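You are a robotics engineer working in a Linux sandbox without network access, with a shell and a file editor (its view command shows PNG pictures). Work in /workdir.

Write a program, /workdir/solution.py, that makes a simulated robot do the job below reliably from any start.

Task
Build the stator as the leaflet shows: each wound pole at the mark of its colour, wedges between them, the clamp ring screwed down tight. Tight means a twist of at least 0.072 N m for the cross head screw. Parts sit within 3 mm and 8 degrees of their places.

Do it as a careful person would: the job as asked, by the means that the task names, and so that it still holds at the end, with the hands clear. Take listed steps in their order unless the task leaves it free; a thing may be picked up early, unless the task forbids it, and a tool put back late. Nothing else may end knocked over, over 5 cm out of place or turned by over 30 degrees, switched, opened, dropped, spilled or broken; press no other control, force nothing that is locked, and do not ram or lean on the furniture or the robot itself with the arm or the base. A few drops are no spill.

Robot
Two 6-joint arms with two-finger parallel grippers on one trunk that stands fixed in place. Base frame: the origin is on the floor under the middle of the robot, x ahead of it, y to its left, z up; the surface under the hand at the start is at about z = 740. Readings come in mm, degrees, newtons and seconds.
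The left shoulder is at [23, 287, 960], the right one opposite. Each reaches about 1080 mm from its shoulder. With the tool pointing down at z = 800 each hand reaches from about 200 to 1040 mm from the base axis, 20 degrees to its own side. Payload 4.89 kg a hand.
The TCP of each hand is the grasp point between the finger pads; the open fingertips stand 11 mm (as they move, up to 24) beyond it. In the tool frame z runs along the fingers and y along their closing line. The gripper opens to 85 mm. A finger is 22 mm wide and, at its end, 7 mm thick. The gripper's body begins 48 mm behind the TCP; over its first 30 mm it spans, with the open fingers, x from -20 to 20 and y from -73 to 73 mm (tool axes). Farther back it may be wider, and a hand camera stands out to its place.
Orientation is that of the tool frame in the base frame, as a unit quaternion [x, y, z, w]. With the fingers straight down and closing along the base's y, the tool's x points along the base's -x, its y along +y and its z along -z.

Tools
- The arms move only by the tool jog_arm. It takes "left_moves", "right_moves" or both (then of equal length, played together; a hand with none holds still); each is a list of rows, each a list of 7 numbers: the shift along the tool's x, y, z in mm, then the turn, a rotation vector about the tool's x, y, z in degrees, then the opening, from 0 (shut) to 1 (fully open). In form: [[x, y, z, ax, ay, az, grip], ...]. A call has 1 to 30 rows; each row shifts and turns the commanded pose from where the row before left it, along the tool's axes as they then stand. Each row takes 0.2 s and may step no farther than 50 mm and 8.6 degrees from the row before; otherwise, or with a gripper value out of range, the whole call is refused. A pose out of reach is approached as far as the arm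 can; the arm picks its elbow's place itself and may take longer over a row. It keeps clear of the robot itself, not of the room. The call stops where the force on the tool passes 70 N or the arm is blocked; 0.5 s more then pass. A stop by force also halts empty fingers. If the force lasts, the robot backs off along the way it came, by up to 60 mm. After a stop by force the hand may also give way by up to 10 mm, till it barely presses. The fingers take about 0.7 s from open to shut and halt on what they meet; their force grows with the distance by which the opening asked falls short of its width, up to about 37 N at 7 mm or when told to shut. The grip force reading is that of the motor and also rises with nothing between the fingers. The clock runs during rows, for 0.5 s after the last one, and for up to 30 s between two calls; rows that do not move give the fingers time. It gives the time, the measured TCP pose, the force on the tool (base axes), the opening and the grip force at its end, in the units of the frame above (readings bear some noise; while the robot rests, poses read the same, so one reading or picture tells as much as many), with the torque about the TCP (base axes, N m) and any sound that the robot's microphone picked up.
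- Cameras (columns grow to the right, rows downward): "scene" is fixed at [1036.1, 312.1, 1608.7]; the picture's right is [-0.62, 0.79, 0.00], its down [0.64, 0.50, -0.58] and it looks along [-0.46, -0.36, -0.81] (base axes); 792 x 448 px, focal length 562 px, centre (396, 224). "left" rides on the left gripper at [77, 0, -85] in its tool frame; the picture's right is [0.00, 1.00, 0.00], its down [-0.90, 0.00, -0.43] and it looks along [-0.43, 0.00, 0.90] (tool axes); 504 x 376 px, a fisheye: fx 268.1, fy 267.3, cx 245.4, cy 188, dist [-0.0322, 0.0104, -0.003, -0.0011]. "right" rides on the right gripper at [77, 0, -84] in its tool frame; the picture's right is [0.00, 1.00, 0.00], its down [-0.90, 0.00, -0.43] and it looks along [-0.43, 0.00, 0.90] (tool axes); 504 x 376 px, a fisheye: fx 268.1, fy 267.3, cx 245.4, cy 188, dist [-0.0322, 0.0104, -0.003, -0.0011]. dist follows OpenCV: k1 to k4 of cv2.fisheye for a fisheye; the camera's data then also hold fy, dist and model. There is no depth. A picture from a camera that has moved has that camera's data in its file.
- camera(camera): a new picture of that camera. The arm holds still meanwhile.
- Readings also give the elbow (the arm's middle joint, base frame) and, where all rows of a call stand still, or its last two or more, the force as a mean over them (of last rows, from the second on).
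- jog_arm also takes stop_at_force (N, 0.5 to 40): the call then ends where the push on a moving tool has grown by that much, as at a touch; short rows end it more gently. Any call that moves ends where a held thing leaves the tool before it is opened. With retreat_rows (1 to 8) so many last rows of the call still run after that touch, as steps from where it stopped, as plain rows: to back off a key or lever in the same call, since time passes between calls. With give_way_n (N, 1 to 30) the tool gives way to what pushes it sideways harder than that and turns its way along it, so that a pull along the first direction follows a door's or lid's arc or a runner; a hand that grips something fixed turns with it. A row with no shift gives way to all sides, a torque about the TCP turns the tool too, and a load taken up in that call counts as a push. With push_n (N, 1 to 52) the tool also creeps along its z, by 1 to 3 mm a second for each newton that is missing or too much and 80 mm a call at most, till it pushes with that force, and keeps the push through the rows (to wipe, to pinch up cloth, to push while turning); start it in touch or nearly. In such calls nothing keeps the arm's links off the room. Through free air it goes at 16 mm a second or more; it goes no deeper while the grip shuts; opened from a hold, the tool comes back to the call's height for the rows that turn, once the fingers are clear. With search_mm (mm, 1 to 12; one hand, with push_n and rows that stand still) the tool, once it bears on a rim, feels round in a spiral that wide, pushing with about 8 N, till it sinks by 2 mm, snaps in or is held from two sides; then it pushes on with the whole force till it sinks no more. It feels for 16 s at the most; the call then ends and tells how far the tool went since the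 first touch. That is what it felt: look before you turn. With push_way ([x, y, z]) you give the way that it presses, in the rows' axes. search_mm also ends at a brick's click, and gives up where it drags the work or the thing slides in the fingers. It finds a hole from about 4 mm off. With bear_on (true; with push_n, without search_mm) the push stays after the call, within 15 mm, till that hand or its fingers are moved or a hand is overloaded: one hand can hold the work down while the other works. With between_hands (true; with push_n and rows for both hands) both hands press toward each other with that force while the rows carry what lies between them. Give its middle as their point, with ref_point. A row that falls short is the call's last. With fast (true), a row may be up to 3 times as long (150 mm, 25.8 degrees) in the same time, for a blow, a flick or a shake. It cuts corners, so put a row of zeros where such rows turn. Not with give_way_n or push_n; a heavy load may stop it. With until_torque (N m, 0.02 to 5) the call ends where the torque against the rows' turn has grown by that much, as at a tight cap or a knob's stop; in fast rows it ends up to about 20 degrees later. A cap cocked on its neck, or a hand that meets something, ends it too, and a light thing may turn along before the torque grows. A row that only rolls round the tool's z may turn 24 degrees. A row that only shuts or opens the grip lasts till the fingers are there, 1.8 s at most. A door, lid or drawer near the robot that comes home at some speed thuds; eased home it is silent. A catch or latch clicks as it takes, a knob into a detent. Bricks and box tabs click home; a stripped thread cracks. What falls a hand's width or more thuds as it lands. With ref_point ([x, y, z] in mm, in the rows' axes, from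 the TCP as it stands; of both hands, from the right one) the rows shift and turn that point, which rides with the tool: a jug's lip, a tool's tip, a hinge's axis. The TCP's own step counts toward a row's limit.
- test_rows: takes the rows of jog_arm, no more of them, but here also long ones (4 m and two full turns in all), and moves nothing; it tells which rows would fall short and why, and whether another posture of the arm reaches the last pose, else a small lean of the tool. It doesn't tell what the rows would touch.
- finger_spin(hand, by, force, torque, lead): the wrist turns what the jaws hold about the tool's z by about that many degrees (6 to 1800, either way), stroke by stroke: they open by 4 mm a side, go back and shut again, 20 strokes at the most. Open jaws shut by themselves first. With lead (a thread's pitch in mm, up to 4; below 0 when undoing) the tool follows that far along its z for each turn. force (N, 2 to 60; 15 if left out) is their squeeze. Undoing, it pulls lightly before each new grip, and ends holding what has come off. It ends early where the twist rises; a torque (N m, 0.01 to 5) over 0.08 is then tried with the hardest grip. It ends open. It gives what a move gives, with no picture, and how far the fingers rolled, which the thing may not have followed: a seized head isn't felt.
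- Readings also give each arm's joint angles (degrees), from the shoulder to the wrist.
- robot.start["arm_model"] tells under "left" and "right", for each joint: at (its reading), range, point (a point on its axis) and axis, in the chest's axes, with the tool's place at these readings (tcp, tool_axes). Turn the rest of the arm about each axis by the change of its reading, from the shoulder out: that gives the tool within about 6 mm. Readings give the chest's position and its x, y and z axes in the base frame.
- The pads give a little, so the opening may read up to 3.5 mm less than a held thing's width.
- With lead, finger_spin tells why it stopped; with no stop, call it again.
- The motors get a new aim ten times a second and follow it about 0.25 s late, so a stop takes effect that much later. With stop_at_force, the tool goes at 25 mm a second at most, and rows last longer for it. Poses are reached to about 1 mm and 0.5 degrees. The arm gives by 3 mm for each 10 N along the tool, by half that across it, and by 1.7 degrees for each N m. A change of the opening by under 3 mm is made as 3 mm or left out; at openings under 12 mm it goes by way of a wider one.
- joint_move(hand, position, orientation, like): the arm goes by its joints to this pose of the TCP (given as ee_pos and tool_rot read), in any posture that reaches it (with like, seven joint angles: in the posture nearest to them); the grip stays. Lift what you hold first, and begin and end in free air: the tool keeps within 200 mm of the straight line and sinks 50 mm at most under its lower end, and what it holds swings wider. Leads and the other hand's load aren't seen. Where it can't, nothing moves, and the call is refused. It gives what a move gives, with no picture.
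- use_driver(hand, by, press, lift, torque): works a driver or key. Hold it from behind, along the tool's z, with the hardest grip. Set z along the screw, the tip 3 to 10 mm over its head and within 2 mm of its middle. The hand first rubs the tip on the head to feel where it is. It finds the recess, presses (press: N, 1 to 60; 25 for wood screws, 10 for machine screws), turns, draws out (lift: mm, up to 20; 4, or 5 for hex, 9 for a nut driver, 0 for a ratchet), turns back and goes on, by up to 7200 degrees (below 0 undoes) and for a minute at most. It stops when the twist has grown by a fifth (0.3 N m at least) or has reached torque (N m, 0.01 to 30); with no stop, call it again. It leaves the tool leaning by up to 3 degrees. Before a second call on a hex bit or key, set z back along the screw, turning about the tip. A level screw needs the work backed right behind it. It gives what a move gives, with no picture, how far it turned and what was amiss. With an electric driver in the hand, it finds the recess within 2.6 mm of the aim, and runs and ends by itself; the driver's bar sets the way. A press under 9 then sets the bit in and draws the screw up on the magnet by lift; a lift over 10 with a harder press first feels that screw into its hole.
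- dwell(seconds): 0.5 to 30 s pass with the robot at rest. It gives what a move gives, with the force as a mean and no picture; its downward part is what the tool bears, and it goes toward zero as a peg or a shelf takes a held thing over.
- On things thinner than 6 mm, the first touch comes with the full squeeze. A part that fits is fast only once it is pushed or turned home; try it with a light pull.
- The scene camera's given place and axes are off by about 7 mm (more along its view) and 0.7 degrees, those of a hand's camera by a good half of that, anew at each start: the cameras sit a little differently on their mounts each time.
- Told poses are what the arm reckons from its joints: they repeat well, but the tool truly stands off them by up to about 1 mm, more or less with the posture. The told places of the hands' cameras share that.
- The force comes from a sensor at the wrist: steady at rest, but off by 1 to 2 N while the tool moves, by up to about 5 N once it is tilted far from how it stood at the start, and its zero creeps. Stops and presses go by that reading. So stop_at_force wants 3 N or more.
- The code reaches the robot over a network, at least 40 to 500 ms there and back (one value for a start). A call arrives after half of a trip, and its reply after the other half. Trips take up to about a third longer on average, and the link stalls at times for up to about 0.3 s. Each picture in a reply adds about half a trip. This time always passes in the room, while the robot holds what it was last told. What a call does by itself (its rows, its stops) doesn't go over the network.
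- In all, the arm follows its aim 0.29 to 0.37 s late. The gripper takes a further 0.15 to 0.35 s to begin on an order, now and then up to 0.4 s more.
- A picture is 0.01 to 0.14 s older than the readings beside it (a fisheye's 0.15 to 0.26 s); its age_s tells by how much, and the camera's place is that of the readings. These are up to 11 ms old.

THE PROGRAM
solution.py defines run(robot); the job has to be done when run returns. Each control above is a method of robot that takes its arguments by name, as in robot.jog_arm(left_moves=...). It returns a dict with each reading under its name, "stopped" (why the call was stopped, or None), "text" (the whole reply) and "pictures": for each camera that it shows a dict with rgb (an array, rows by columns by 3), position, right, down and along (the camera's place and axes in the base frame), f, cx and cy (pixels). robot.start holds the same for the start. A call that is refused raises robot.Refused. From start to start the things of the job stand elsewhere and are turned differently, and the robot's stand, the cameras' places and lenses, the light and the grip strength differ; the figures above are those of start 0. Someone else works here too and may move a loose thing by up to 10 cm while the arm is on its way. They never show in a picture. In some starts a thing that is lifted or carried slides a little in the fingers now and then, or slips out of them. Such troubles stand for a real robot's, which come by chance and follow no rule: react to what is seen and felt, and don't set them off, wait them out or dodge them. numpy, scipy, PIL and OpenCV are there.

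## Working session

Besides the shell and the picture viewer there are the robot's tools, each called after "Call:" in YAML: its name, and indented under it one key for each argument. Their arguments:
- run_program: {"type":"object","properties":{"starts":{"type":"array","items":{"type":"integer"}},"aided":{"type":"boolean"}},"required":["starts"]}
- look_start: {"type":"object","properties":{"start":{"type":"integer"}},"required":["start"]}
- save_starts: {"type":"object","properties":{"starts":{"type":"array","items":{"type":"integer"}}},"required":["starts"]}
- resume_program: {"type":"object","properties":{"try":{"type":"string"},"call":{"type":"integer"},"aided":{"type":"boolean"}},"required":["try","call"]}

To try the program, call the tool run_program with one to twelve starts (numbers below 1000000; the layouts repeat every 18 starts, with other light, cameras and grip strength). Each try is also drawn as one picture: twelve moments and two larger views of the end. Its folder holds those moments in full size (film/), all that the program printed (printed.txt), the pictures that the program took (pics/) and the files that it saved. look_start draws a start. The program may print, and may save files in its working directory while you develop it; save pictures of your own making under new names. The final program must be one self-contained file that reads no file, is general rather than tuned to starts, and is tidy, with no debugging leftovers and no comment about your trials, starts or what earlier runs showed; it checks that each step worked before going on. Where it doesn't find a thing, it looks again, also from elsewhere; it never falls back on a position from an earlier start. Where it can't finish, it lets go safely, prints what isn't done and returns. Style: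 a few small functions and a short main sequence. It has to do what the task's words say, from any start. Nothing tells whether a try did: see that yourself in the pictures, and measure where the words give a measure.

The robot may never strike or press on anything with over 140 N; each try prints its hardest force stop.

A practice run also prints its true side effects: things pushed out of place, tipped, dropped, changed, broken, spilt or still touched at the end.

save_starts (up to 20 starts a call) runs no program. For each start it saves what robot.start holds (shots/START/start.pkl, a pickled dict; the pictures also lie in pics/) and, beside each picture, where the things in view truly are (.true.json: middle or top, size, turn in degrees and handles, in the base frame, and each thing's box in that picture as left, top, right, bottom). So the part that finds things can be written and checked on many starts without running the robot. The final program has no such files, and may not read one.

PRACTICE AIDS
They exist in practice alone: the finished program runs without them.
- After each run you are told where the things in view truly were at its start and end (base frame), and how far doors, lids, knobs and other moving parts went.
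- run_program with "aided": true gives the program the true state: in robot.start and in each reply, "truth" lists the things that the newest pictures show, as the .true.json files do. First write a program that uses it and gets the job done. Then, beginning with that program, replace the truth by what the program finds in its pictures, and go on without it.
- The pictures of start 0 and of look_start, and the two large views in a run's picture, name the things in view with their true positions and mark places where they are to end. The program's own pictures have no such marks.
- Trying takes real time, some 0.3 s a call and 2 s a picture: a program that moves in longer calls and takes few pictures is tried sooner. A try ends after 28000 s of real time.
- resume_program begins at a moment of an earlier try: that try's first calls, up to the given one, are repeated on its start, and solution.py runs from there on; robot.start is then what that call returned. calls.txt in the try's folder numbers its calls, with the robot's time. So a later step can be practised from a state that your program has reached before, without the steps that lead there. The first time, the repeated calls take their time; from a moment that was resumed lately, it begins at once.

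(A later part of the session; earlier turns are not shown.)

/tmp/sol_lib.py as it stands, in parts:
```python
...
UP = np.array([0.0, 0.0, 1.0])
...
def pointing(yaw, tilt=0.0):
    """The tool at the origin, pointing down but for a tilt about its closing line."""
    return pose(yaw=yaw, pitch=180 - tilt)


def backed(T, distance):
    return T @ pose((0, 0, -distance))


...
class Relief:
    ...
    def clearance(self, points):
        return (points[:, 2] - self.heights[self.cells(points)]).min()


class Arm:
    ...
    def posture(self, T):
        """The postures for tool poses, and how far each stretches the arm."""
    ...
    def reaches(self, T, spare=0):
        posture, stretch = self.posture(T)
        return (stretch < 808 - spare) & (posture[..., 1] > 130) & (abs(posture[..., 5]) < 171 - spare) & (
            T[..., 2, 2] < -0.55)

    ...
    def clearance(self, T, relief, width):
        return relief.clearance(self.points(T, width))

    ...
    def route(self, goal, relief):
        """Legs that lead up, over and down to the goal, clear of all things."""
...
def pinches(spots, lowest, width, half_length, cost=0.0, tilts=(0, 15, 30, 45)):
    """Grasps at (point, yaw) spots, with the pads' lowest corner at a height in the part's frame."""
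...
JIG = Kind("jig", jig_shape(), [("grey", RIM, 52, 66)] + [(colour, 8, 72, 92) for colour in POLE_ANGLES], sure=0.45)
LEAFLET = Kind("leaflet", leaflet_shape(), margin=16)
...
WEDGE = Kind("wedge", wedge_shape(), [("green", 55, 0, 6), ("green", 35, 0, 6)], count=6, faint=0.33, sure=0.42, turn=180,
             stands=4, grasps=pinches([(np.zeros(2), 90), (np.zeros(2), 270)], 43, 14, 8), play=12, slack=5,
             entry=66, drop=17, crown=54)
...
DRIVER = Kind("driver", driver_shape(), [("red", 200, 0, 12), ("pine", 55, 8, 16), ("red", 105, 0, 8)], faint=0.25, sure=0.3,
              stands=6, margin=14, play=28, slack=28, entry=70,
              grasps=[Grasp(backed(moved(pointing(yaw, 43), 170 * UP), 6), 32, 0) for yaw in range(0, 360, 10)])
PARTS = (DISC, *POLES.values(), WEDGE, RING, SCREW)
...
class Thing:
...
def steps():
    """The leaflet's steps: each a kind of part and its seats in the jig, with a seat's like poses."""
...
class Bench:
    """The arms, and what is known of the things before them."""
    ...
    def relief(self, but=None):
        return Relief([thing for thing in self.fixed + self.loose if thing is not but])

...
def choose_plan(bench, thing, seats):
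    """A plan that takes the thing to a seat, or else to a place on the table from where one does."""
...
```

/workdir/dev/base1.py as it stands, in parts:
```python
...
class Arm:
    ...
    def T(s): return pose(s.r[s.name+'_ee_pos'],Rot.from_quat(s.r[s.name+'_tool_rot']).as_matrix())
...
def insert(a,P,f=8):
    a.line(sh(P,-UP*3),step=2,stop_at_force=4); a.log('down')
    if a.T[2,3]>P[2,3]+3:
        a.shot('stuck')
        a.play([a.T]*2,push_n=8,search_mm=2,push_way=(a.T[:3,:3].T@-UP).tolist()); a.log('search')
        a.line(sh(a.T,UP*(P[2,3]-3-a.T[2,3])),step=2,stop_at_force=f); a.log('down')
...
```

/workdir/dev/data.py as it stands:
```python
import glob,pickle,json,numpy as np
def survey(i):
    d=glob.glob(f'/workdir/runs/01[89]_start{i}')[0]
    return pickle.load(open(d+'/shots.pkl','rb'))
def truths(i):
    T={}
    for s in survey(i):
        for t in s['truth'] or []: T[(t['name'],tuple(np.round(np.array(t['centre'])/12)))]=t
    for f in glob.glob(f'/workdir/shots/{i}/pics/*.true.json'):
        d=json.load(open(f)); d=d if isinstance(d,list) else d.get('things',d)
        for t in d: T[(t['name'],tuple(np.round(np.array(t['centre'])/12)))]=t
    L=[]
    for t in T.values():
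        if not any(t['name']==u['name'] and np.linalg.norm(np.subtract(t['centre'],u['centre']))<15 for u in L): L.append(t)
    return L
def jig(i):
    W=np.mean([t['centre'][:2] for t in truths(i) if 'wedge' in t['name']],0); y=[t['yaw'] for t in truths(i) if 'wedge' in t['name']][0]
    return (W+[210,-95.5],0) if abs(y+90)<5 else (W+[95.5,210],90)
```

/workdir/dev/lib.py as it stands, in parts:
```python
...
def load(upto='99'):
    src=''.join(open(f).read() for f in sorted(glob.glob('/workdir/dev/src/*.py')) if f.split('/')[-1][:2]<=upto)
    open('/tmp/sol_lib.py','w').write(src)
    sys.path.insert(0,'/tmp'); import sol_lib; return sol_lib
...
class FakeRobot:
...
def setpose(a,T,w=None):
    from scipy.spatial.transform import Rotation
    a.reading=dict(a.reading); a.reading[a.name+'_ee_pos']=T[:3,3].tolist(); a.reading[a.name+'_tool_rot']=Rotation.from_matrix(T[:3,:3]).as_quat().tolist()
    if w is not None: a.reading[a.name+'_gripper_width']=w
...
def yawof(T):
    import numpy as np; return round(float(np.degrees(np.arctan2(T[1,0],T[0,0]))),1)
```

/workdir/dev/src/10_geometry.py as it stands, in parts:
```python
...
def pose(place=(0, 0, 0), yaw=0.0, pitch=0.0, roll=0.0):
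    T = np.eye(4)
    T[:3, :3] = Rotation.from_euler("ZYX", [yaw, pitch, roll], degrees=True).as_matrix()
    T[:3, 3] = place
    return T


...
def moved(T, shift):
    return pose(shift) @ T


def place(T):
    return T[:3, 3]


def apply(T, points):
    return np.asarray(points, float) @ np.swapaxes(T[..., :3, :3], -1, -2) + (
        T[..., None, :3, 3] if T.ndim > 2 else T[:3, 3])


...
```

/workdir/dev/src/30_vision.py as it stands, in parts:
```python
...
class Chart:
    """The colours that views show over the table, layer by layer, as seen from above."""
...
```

```bash
cd /workdir/dev; cat > /tmp/t5.py <<'E'
import sys; sys.path.insert(0,'/workdir/dev')
from lib import *
S=load('60'); from sol_lib import *
import pickle
KN={k.name:k for k in PARTS}
def world(i):
    W=pickle.load(open(f'/tmp/world{i}.pkl','rb')); b=Bench(FakeRobot()); b.jig=W['jig']; b.driver=Thing(DRIVER,W['drv']); b.fixed=[Thing(JIG,b.jig),Thing(LEAFLET,W['leaf']),b.driver]
    b.loose=[Thing(KN[n],T) for n,T in W['loose']]; b.chart=Chart([]); b.chart.layers[0]=W['grid']
    for x in b.loose:
        if x.kind is WEDGE: x.pose=pose(place(x.pose),yawof(b.jig)-90)
    return b
if __name__=='__main__':
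  for i in map(int,sys.argv[1:]):
    b=world(i); out=[]; t=time.time(); rows=0
    for kind,seats in steps():
        seats=[[b.jig@T for T in s] for s in seats]
        while seats:
            th=[x for x in b.loose if x.kind is kind][0]
            p=choose_plan(b,th,sum(seats,[]))
            if p is None: out.append(f'{kind.name[:3]}:NONE{place(th.pose).round()}'); b.loose.remove(th); seats.pop(); continue
            k=[k for k,s in enumerate(seats) if any(T is p.goal for T in s)]
            a=p.arm; tag=''
            for o in b.arms:
                if o is not a: setpose(o,moved(pointing(0),(350,-400*o.side,1150)))
            try:
                a.load=np.zeros((0,3)); setpose(a,a.pose,p.grasp.width+kind.play); G=backed(th.pose@p.grasp.pose,50); r=a.route(G,b.relief()); rows+=sum(map(len,r))
                setpose(a,moved(th.pose@p.grasp.pose,25*UP),p.grasp.width); a.load=apply(inv(p.grasp.pose),kind.shape.points)
                G=moved(p.goal@p.grasp.pose,UP*(kind.entry if k else 25)); r=a.route(G,b.relief(but=th)); rows+=sum(map(len,r)); setpose(a,G)
                hi=max(T[2,3] for l in r for T in l)-G[2,3]; tag=f'^{hi:.0f}' if hi>12 else ''
            except Failure as e: tag='!ROUTE'
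            out.append(f'{kind.name[:3]}:{a.name[0]}{p.grasp.cost:.0f}{"" if k else "S"}{tag}'); th.pose=p.goal
            if k: seats.pop(k[0]); b.loose.remove(th); b.fixed.append(th)
    print(i,' '.join(out),rows,f'{time.time()-t:.0f}s',flush=True)
E
export OMP_NUM_THREADS=1 OPENBLAS_NUM_THREADS=1; (python3 /tmp/t5.py 0 1 2 3 4 5 6 7 8 > /tmp/o1 2>&1 & sleep 1; python3 /tmp/t5.py 9 10 11 12 13 14 15 16 17 > /tmp/o2 2>&1; wait); cat /tmp/o1 /tmp/o2
```

```text
0 dis:r0 red:r0 red:r0 yel:r0 yel:r0 blu:r15 blu:r15 wed:r0 wed:r0 wed:r0 wed:r0 wed:r0 wed:r0 cla:r0 scr:r0 scr:r0 scr:r0 402 1s
1 dis:r0 red:r0 red:r0 yel:r0 yel:r0 blu:l15 blu:l57S blu:l0 wed:l0 wed:l0 wed:r0 wed:r0 wed:r0 wed:r0 cla:r0 scr:r0 scr:r0 scr:r0 451 1s
2 dis:l30S^60 dis:r0 red:r15 red:r0 yel:r0 yel:r0 blu:l15 blu:l30 wed:r0 wed:r0 wed:r0 wed:r0 wed:r15 wed:r15 cla:r0 scr:r0 scr:r0 scr:r15 442 1s
3 dis:r0 red:r0 red:r0 yel:r0 yel:r0 blu:r15 blu:l0 wed:l0 wed:l0 wed:r0 wed:r0 wed:r0 wed:r0 cla:r0 scr:r0 scr:r0 scr:r0 410 1s
4 dis:l20S^60 dis:r0^22 red:r0 red:r0 yel:r0 yel:r27 blu:l27S blu:r0 blu:l30^60 wed:r0 wed:r0 wed:r0 wed:r0 wed:r15 wed:r15 cla:r0 scr:r0 scr:r0 scr:r15 487 2s
5 dis:r0 red:r0 red:r0 yel:r15 yel:r30 blu:l30 blu:r45S blu:r0 wed:r0 wed:r0 wed:r0 wed:r0 wed:r0 wed:r0 cla:r0 scr:r0 scr:r0 scr:r0 439 1s
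6 dis:l10 red:r0 red:r0 yel:r0 yel:r27 blu:l15 blu:l30 wed:r0 wed:r0 wed:r0 wed:r0 wed:r15 wed:r15 cla:r0 scr:r0 scr:r0 scr:r15 438 1s
7 dis:r0 red:r0 red:r0 yel:l0 yel:r0 blu:NONE[994. -72. 740.] blu:l57S blu:l0 wed:l0 wed:l0 wed:l0 wed:l0 wed:l0 wed:l0 cla:r0 scr:r0 scr:r0 scr:r0 422 2s
8 dis:l10S^60 dis:r0 red:r0 red:r0 yel:r0 yel:r27 blu:l15 blu:l30 wed:r0 wed:r0 wed:r0 wed:r0 wed:r15 wed:r15 cla:r0 scr:r0 scr:r0 scr:r15 430 1s
9 dis:l10 red:l15 red:r0 yel:r0 yel:r0 blu:r15 blu:l30^120 wed:r0 wed:r0 wed:r0 wed:r0 wed:r15 wed:r15 cla:r0 scr:r0 scr:r0 scr:r15 435 1s
10 dis:r0 red:r0 red:r0 yel:r0 yel:r15 blu:r0 blu:l30 wed:l0 wed:l0 wed:l0 wed:l0 wed:l0 wed:l0 cla:r0 scr:r0 scr:r0 scr:r0 385 1s
11 dis:l10 red:l0 red:r0 yel:l0 yel:l27 blu:l0^60 blu:l15 wed:r0 wed:r0 wed:r15 wed:l0 wed:l30 wed:l30 cla:r0 scr:r0 scr:l0 scr:NONE[ 673. -183.  744.] 465 2s
12 dis:r0 red:r0 red:r0 yel:r0 yel:l0 blu:l0 blu:NONE[ 962. -116.  740.] wed:l0 wed:l0 wed:l0 wed:l0 wed:l0 wed:l0 cla:r0 scr:r0 scr:r0 scr:r0 361 1s
13 dis:r0 red:r0 red:r0 yel:r0 yel:r0 blu:r0 blu:l57S blu:l0 wed:l0 wed:l0 wed:r0 wed:r0 wed:r0 wed:r0 cla:r0 scr:r0 scr:r0 scr:r0 434 1s
14 dis:r0 red:r0 red:r0 yel:r0 yel:r0 blu:l30 blu:NONE[1048. -142.  740.] wed:r0 wed:r0 wed:r0 wed:r0 wed:r0 wed:r0 cla:r0 scr:r0 scr:r0 scr:r0 386 1s
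15 dis:r0 red:r0 red:r0 yel:l0 yel:r0 blu:r30 blu:r30 wed:r0 wed:r0 wed:r0 wed:r0 wed:r0 wed:r0 cla:r0 scr:r0 scr:r0 scr:r0 397 1s
16 dis:r0 red:r0 red:r0 yel:l0 yel:r0 blu:r15 blu:r30 wed:r0 wed:r0 wed:r0 wed:r0 wed:r0 wed:r0 cla:r0 scr:r0 scr:r0 scr:r0 453 1s
17 dis:r0 red:r0 red:r0 yel:r15 yel:r0 blu:r30 blu:r30 wed:r0 wed:r0 wed:r0 wed:r0 wed:r0 wed:r0 cla:r0 scr:r0 scr:r0 scr:r0 359 1s
```

```bash
cd /workdir/dev; cp /tmp/t5.py /tmp/t5m.py; cat > /tmp/t6.py <<'E'
import sys; sys.path.insert(0,'/tmp')
from t5m import *
for i,xy in ((7,(994,-72)),(12,(962,-116)),(14,(1048,-142)),(1,(950,-95)),(13,None)):
    b=world(i); P=[x for x in b.loose if x.kind is POLES['blue']]; th=min(P,key=lambda x:gap(place(x.pose),xy or place(b.driver.pose)))
    b.loose=[th]; rel=b.relief(but=th); print(i,place(th.pose).round(),yawof(th.pose),'driver',place(b.driver.pose).round())
    for a in b.arms:
        L=[]
        for yaw in range(0,360,15):
          for tilt in (0,15,30,45,55):
            g=pinches([(np.zeros(2),yaw)],46,12,8,tilts=(tilt,))
            for gg in g:
                T=th.pose@gg.pose
                if a.reaches(T,3) and a.reaches(moved(T,10*UP),3):
                    c=min(a.clearance(backed(T,d),rel,28) for d in (0,25,50))
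                    if c>0.5: L.append((yaw,tilt if gg is g[0] else -tilt,int(a.posture(T)[1])))
        print('  ',a.name,L)
E
python3 /tmp/t6.py
```

```text
7 [994. -72. 740.] -65.5 driver [ 953. -183.  746.]
   left [(15, 45, 802), (15, 55, 791), (30, 45, 792), (30, 55, 780), (45, 45, 794), (45, 55, 782), (60, 55, 797), (195, -45, 802), (195, -55, 791), (210, -45, 792)]
   right [(45, 30, 802), (45, 45, 777), (45, 55, 773), (60, 30, 784), (60, 45, 752), (60, 55, 744), (225, -30, 802), (225, -45, 777), (225, -55, 773), (240, -30, 784), (240, -45, 752), (240, -55, 744)]
12 [ 962. -116.  740.] -88.0 driver [ 948. -175.  746.]
   left [(30, 45, 801), (30, 55, 790), (45, 45, 788), (45, 55, 776), (60, 45, 786), (60, 55, 774), (210, -45, 801), (210, -55, 790), (225, -45, 788), (225, -55, 776)]
   right [(45, 30, 792), (45, 45, 778), (45, 55, 777), (60, 45, 744), (60, 55, 741), (225, -30, 792), (225, -45, 778), (225, -55, 777), (240, -45, 744), (240, -55, 741)]
14 [1048. -142.  740.] -76.8 driver [ 997. -231.  746.]
   left []
   right [(60, 55, 785), (240, -55, 785)]
1 [946. -96. 740.] -54.4 driver [ 947. -181.  746.]
   left [(0, 45, 774), (0, 55, 763), (15, 30, 801), (15, 45, 763), (15, 55, 751), (30, 30, 801), (30, 45, 764), (30, 55, 751), (45, 45, 775), (45, 55, 765), (60, 55, 791), (165, -45, 795), (165, -55, 785), (180, -45, 774), (180, -55, 763), (195, -30, 801), (195, -45, 763), (195, -55, 751), (240, -55, 791), (345, 45, 795), (345, 55, 785)]
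   right [(0, 45, 804), (0, 55, 804), (15, 30, 780), (15, 45, 765), (15, 55, 764), (30, 15, 793), (30, 30, 755), (30, 45, 732), (30, 55, 728), (45, 45, 705), (45, 55, 698), (60, 55, 676), (180, -45, 804), (180, -55, 804), (195, -30, 780), (195, -45, 765), (195, -55, 764), (210, -15, 793), (210, -30, 755), (210, -45, 732), (210, -55, 728), (225, -45, 705), (225, -55, 698)]
13 [936. -72. 740.] -71.2 driver [ 945. -178.  746.]
   left [(0, 45, 778), (0, 55, 769), (15, 30, 791), (15, 45, 756), (15, 55, 745), (30, 30, 781), (30, 45, 743), (30, 55, 731), (45, 30, 780), (45, 45, 742), (45, 55, 729), (60, 30, 786), (60, 45, 752), (60, 55, 741), (75, 30, 801), (75, 45, 772), (75, 55, 765), (90, 55, 797), (165, -55, 802), (180, -45, 778), (180, -55, 769), (195, -30, 791), (195, -45, 756), (195, -55, 745), (210, -30, 781), (210, -45, 743), (210, -55, 731), (255, -30, 801), (255, -45, 772), (255, -55, 765), (270, -55, 797), (345, 55, 802)]
   right [(30, 30, 785), (30, 45, 772), (30, 55, 771), (45, 15, 795), (45, 30, 759), (45, 45, 738), (45, 55, 735), (60, 15, 783), (60, 30, 738), (60, 45, 709), (60, 55, 703), (75, 15, 776), (75, 30, 723), (75, 45, 689), (75, 55, 679), (90, 55, 667), (210, -30, 785), (210, -45, 772), (210, -55, 771), (225, -15, 795), (225, -30, 759), (225, -45, 738), (225, -55, 735), (240, -15, 783), (240, -30, 738), (240, -45, 709), (240, -55, 703)]
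```

```bash
cd /workdir; ls runs/017_start1 runs/016_start1 /tmp/*.py; head -c 7000 runs/017_start1/printed.txt; grep -l "until_torque" /tmp/*.py
```

```text
/tmp/c1.py
/tmp/c2.py
/tmp/c3.py
/tmp/c4.py
/tmp/c5.py
/tmp/c6.py
/tmp/col.py
/tmp/e.py
/tmp/e0.py
/tmp/m.py
/tmp/o.py
/tmp/sol_lib.py
/tmp/t.py
/tmp/t1.py
/tmp/t2.py
/tmp/t3.py
/tmp/t4.py
/tmp/t5.py
/tmp/t5m.py
/tmp/t6.py

runs/016_start1:
calls.txt
film
film.png
pics
printed.txt
shots.pkl
solution.py

runs/017_start1:
calls.txt
film
film.png
pics
printed.txt
shots.pkl
solution.py
stretch 633.0 8.0
174.6 shut r p[948.7, -181.3, 920.8] e[14.7, -43.0, 0.4] F[-1.8, 0.7, 0.6] M[0.04, -0.11, -0.1] w32.9 g22.7  
TIP [117.08198997   2.54924555 129.43770305]
stretch 677.0 112.0
vis [117.44257441   3.52198819 129.53108602] 0.4088751136906279
189.0 aim tip [0.4 0.3 2.2] F [0.2, 0.3, -2.8] M 0.03 w 32.4 screw (-148.0, 801.0) 
191.2 touch tip [ 0.8  0.1 -1.4] F [0.2, 0.1, -0.7] M 0.03 w 32.4 screw (-148.0, 801.0) 7 (right hand): the force on the tool changed
196.8 turned tip [ 1.4  0.2 -2.8] F [-1.6, -0.2, 9.3] M 0.25 w 32.0 screw (89.0, 801.0) 
197.8 lift tip [-0.7 -0.5  6.9] F [-2.9, -1.1, 0.9] M 0.25 w 32.0 screw (89.0, 801.0) 
   vis [-0.3 -2.1  0.8] 0.35
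205.7 aim tip [ 0.  -0.1  1.1] F [0.3, 0.1, -2.7] M 0.05 w 32.0 screw (89.0, 801.0) 
207.6 touch tip [ 0.3  0.7 -1.9] F [0.6, 0.5, -1.1] M 0.08 w 32.0 screw (89.0, 801.0) 6 (right hand): the force on the tool changed
213.3 turned tip [ 1.7 -0.2 -2.8] F [-1.9, -0.7, 9.3] M 0.26 w 32.0 screw (-91.0, 800.0) 
214.3 lift tip [-0.1 -1.1  7.1] F [-2.7, -0.8, 0.9] M 0.22 w 32.0 screw (-91.0, 801.0) 
   vis [-0.  -3.   0.6] 0.36
222.2 aim tip [-0.4  0.4  1.2] F [0.3, 0.6, -2.1] M 0.05 w 31.5 screw (-91.0, 801.0) 
224.1 touch tip [ 0.8  1.  -2. ] F [0.5, 0.8, -1.7] M 0.04 w 31.5 screw (-91.0, 801.0) 7 (right hand): the force on the tool changed
229.8 turned tip [ 2.  -0.2 -3. ] F [-1.8, -0.7, 9.6] M 0.27 w 31.5 screw (91.0, 800.0) 
230.8 lift tip [-0.8 -1.1  6.7] F [-2.7, -1.3, 1.0] M 0.23 w 31.5 screw (91.0, 800.0) 
   vis [ 1.  -2.6 -0.3] 0.35
237.8 aim tip [-0.4 -0.2  1.3] F [0.7, 0.2, -2.4] M 0.06 w 31.5 screw (91.0, 800.0) 
239.7 touch tip [ 0.4 -0.3 -2.4] F [0.5, 0.8, -0.7] M 0.07 w 31.5 screw (91.0, 800.0) 6 (right hand): the force on the tool changed
245.3 turned tip [ 2.2  0.9 -3. ] F [-2.5, -1.1, 9.6] M 0.28 w 31.5 screw (-90.0, 800.0) 
246.3 lift tip [0.2 0.2 6.6] F [-2.8, -0.9, 0.9] M 0.25 w 31.5 screw (-90.0, 800.0) 
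   vis [-0.6 -2.9  1.2] 0.4
LEAN
254.2 aim tip [0.5 0.3 0.6] F [0.4, 0.5, -2.2] M 0.06 w 31.5 screw (-90.0, 800.0) 
256.1 touch tip [ 0.7  0.8 -2.3] F [0.8, 0.4, -1.0] M 0.08 w 31.5 screw (-90.0, 800.0) 6 (right hand): the force on the tool changed
261.7 turned tip [ 2.8 -1.  -2.6] F [-3.4, -0.7, 9.5] M 0.31 w 31.5 screw (94.0, 799.0) 
262.7 lift tip [ 1.1 -2.   6.7] F [-3.0, -1.4, 0.6] M 0.29 w 31.5 screw (94.0, 799.0) 
   vis [ 1.4 -2.8  0.2] 0.37
270.6 aim tip [ 0.2 -0.5  1.7] F [0.3, 0.4, -2.4] M 0.03 w 31.5 screw (94.0, 799.0) 
272.8 touch tip [ 0.5  0.5 -3.3] F [0.2, 1.0, -0.8] M 0.06 w 31.5 screw (94.0, 799.0) 7 (right hand): the force on the tool changed
278.4 turned tip [ 2.1 -2.  -2.9] F [-2.4, -1.5, 9.5] M 0.28 w 31.5 screw (-86.0, 799.0) 
279.4 lift tip [ 0.6 -1.3  6.4] F [-2.7, -1.0, 0.8] M 0.23 w 31.5 screw (-86.0, 799.0) 
   vis [ 2.3 -3.1 -0.4] 0.42
288.5 aim tip [0.5 0.  0.8] F [0.1, 0.8, -2.3] M 0.03 w 31.5 screw (-86.0, 799.0) 
290.6 touch tip [ 1.2 -0.3 -3.2] F [0.6, 0.5, -1.2] M 0.07 w 31.5 screw (-86.0, 799.0) 7 (right hand): the force on the tool changed
296.2 turned tip [ 2.3 -0.4 -3.1] F [-2.7, -1.4, 9.7] M 0.27 w 31.5 screw (94.0, 799.0) 
297.2 lift tip [0.5 0.7 6.6] F [-2.9, -1.2, 0.9] M 0.27 w 31.5 screw (94.0, 799.0) 
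   vis [-5.9 -3.7  6.8] 0.37
305.1 aim tip [-0.   0.1  1.4] F [0.4, 0.3, -2.4] M 0.03 w 31.5 screw (94.0, 799.0) 
307.3 touch tip [ 0.2  0.7 -5.1] F [0.3, 0.8, -0.8] M 0.05 w 31.5 screw (94.0, 799.0) 
312.9 turned tip [ 2.4  0.6 -4.8] F [-2.7, -0.6, 9.4] M 0.29 w 31.5 screw (-86.0, 798.0) 
313.9 lift tip [ 1.4 -0.9  4.7] F [-2.7, -1.0, 0.9] M 0.25 w 31.5 screw (-86.0, 798.0) 
   vis [-1.  -2.9  2.3] 0.37
UPRIGHT
323.8 aim tip [ 0.3  0.4 -1.6] F [0.4, 0.0, -2.8] M 0.04 w 31.5 screw (-86.0, 798.0) 
325.8 touch tip [-0.3  1.1 -5.1] F [0.2, 0.7, -1.5] M 0.02 w 31.5 screw (-86.0, 798.0) 7 (right hand): the force on the tool changed
331.5 turned tip [ 2.4 -0.1 -6.3] F [-2.2, -0.4, 8.3] M 0.74 w 33.6 screw (120.0, 798.0) 
332.5 lift tip [ 0.9 -3.1 -6. ] F [-2.3, -1.3, -27.9] M 0.52 w 34.0 screw (120.0, 798.0) 
   vis [ 2.4 -3.2 -1.7] 0.33
340.4 aim tip [ 0.2 -0.4 -2.1] F [0.4, 0.2, -2.0] M 0.04 w 33.6 screw (120.0, 798.0) 
342.3 touch tip [ 0.3  0.7 -5.5] F [0.2, 0.3, -0.7] M -0.02 w 33.6 screw (120.0, 798.0) 7 (right hand): the force on the tool changed
347.9 turned tip [ 2.9 -0.5 -9.2] F [-0.6, -3.2, 9.2] M 1.03 w 30.8 screw (101.0, 798.0) 
349.0 lift tip [ 1.6 -5.7 -6.8] F [-1.2, -4.2, -13.4] M 0.51 w 29.7 screw (100.0, 798.0) 
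```

```bash
cd /workdir; sed -n '/^def run/,$p' runs/017_start1/solution.py; tail -20 runs/017_start1/printed.txt | cut -c1-200 | tail -3;  sed -n '/^def run/,$p' runs/015_start1/solution.py; head -c 3500 runs/015_start1/printed.txt
```

```text
def run(robot):
    global TIP0,LEAN
    a=Arm(robot,'right'); b=Arm(robot,'left')
    a.fingers(60)
    R=down(15,TH); t0=np.array([950.3,-177.3,746.3]); h=np.array([953.3,-180.2,916])
    G=pose(h-R@GG,R)
    a.go(sh(G,-R[:,2]*70),1000); a.exact(G); a.fingers(0); a.log('shut')
    TIP0=(np.linalg.inv(a.T)@[*t0,1])[:3]; print('TIP',TIP0)
    a.line(sh(a.T,UP*88),step=10)
    a.go(hold(S+UP*20,110,TIP0),1010); TIP,sc=vis(a,TIP0); print('vis',TIP,sc); TIP0=TIP; z=799
    WAY=((TIP0-GG)/np.linalg.norm(TIP0-GG)).tolist()
    for k in range(14):
        if k==4: LEAN=Rot.from_rotvec([0,-7,0],degrees=True).as_matrix(); print('LEAN')
        if k==8: LEAN=np.eye(3); print('UPRIGHT')
        P=np.array([*S[:2],z])
        aim(a,P+UP*4,110,TIP); lg(a,'aim',TIP)
        a.line(sh(a.T,-UP*7),step=1.01,stop_at_force=3); lg(a,'touch',TIP)
        P[2]=tipw(a,TIP)[2]
        a.play([hold(P,110-i*8.2,TIP+(TIP0-TIP)*i/24) for i in range(1,25)],push_n=10,push_way=WAY); lg(a,'turned',TIP0); z=tipw(a,TIP0)[2]
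        a.line(sh(a.T,UP*14)); lg(a,'lift',TIP0)
        if z<794.2: break
        P[2]=z+14; a.play([hold(P,110-i*8.2,TIP0) for i in range(23,-1,-1)])
        TIP,sc=vis(a,TIP0); print('   vis',(TIP-TIP0).round(1),round(sc,2))
342.3 touch tip [ 0.3  0.7 -5.5] F [0.2, 0.3, -0.7] M -0.02 w 33.6 screw (120.0, 798.0) 7 (right hand): the force on the tool changed
347.9 turned tip [ 2.9 -0.5 -9.2] F [-0.6, -3.2, 9.2] M 1.03 w 30.8 screw (101.0, 798.0) 
349.0 lift tip [ 1.6 -5.7 -6.8] F [-1.2, -4.2, -13.4] M 0.51 w 29.7 screw (100.0, 798.0) 
def run(robot):
    a=Arm(robot,'right'); b=Arm(robot,'left')
    S=H+polar(76,30,801)+[-0.95,2.4,0]
    Q=rz(72)
    for d in [(0,y) for y in range(-4,5)]+[(x,0) for x in range(-4,5)]:
        P=S+Q@[*d,0]
        aim(a,P+UP*3,70); p0=Q.T@(tipw(a)-S)
        a.line(sh(a.T,-UP*9),step=1.01,stop_at_force=3); p1=Q.T@(tipw(a)-S); f=a.r['right_contact_force']
        a.play([a.T]*4,push_n=8,push_way=WAY); p2=Q.T@(tipw(a)-S)
        print(d,p0.round(1),p1.round(1),p2.round(1),f,a.r['right_contact_force'],round(a.r['time']))
        a.line(sh(a.T,UP*7))
    a.shot('end')
(0, -4) [-1.5 -3.7  2.7] [-1.3 -4.3 -1.2] [-1.1 -3.9 -1.3] [-0.4, 0.0, -0.3] [-1.8, 0.4, 7.4] 192
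(0, -3) [-0.4 -1.5  2.9] [ 0.3 -2.4 -1.3] [-0.2 -2.1 -1.3] [0.1, 0.8, -0.4] [-1.0, 0.7, 7.7] 200
(0, -2) [-0.2 -2.1  3.3] [-0.3 -2.1 -1.5] [-0.2 -2.3 -1.4] [-0.1, -0.1, -0.3] [-0.8, -0.1, 7.4] 206
(0, -1) [ 0.4 -0.9  3.2] [ 1.1  0.5 -2.6] [ 1.1  0.9 -3.3] [-1.0, 0.7, -0.9] [-3.2, 0.1, 6.9] 212
(0, 0) [0.  0.4 2.8] [-0.   0.7 -2.4] [ 0.8  1.4 -3.3] [0.0, 0.6, -1.7] [-2.1, 0.9, 7.3] 220
(0, 1) [ 0.1 -0.1  2.4] [ 1.   1.5 -3. ] [ 0.6  1.4 -3.2] [-1.4, 0.9, -0.4] [-2.7, 0.2, 7.5] 228
(0, 2) [0.2 1.7 3.1] [ 0.9  1.6 -3.2] [ 0.9  1.8 -3.3] [0.2, 0.9, -0.4] [-0.5, -0.2, 7.9] 235
(0, 3) [0.1 2.1 2.2] [ 1.1  1.6 -3.4] [ 1.1  1.5 -3.5] [0.1, 0.6, -0.5] [-0.6, 0.1, 7.7] 243
(0, 4) [-0.6  3.2  3.2] [ 0.1  2.7 -2.9] [ 1.   2.6 -3.4] [0.3, 0.3, -1.8] [-0.2, 0.3, 7.6] 251
(-4, 0) [-4.  0.  3.] [-4.1 -0.  -1.3] [-4.   0.  -1.4] [0.1, 0.5, -0.5] [-1.1, 0.5, 7.3] 257
(-3, 0) [-2.8 -0.3  2.9] [-3.   0.1 -1.4] [-2.7  0.3 -1.4] [-0.1, 0.4, -0.4] [-1.6, 0.0, 7.6] 265
(-2, 0) [-2.1 -0.8  2.7] [-2.6 -1.5 -1.9] [-2.  -2.4 -7.3] [-0.4, -0.1, -0.6] [-0.1, -0.3, 11.4] 272
(-1, 0) [-0.5  0.1  3.6] [-0.3 -0.5 -2.1] [-1.1 -2.5 -7.3] [-0.3, 0.2, -0.8] [0.0, -0.4, 5.5] 280
(0, 0) [-0.1  0.1  3. ] [-0.6 -0.7 -2.4] [-0.2 -2.2 -7.3] [0.1, 0.0, -2.0] [-0.5, -0.1, 10.6] 287
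(1, 0) [ 1.1 -1.1  3.3] [ 1.2 -1.8 -5.6] [ 1.6 -2.  -7.3] [1.3, -0.3, -1.5] [0.3, -0.8, 6.9] 296
(2, 0) [2.5 0.1 3.8] [ 2.7 -0.9 -4. ] [ 2.4 -2.  -7.5] [0.6, 0.6, -0.6] [-0.2, 0.6, 7.4] 304
(3, 0) [ 2.3 -0.1  2.7] [ 2.6 -1.6 -6. ] [ 3.  -2.  -7.7] [1.6, -0.7, -1.2] [0.7, -1.4, 7.4] 312
(4, 0) [3.7 0.1 3.6] [ 5.3  0.4 -1.5] [ 4.9  0.8 -1.7] [-0.3, 0.6, 0.1] [-1.0, 1.5, 7.6] 320
```

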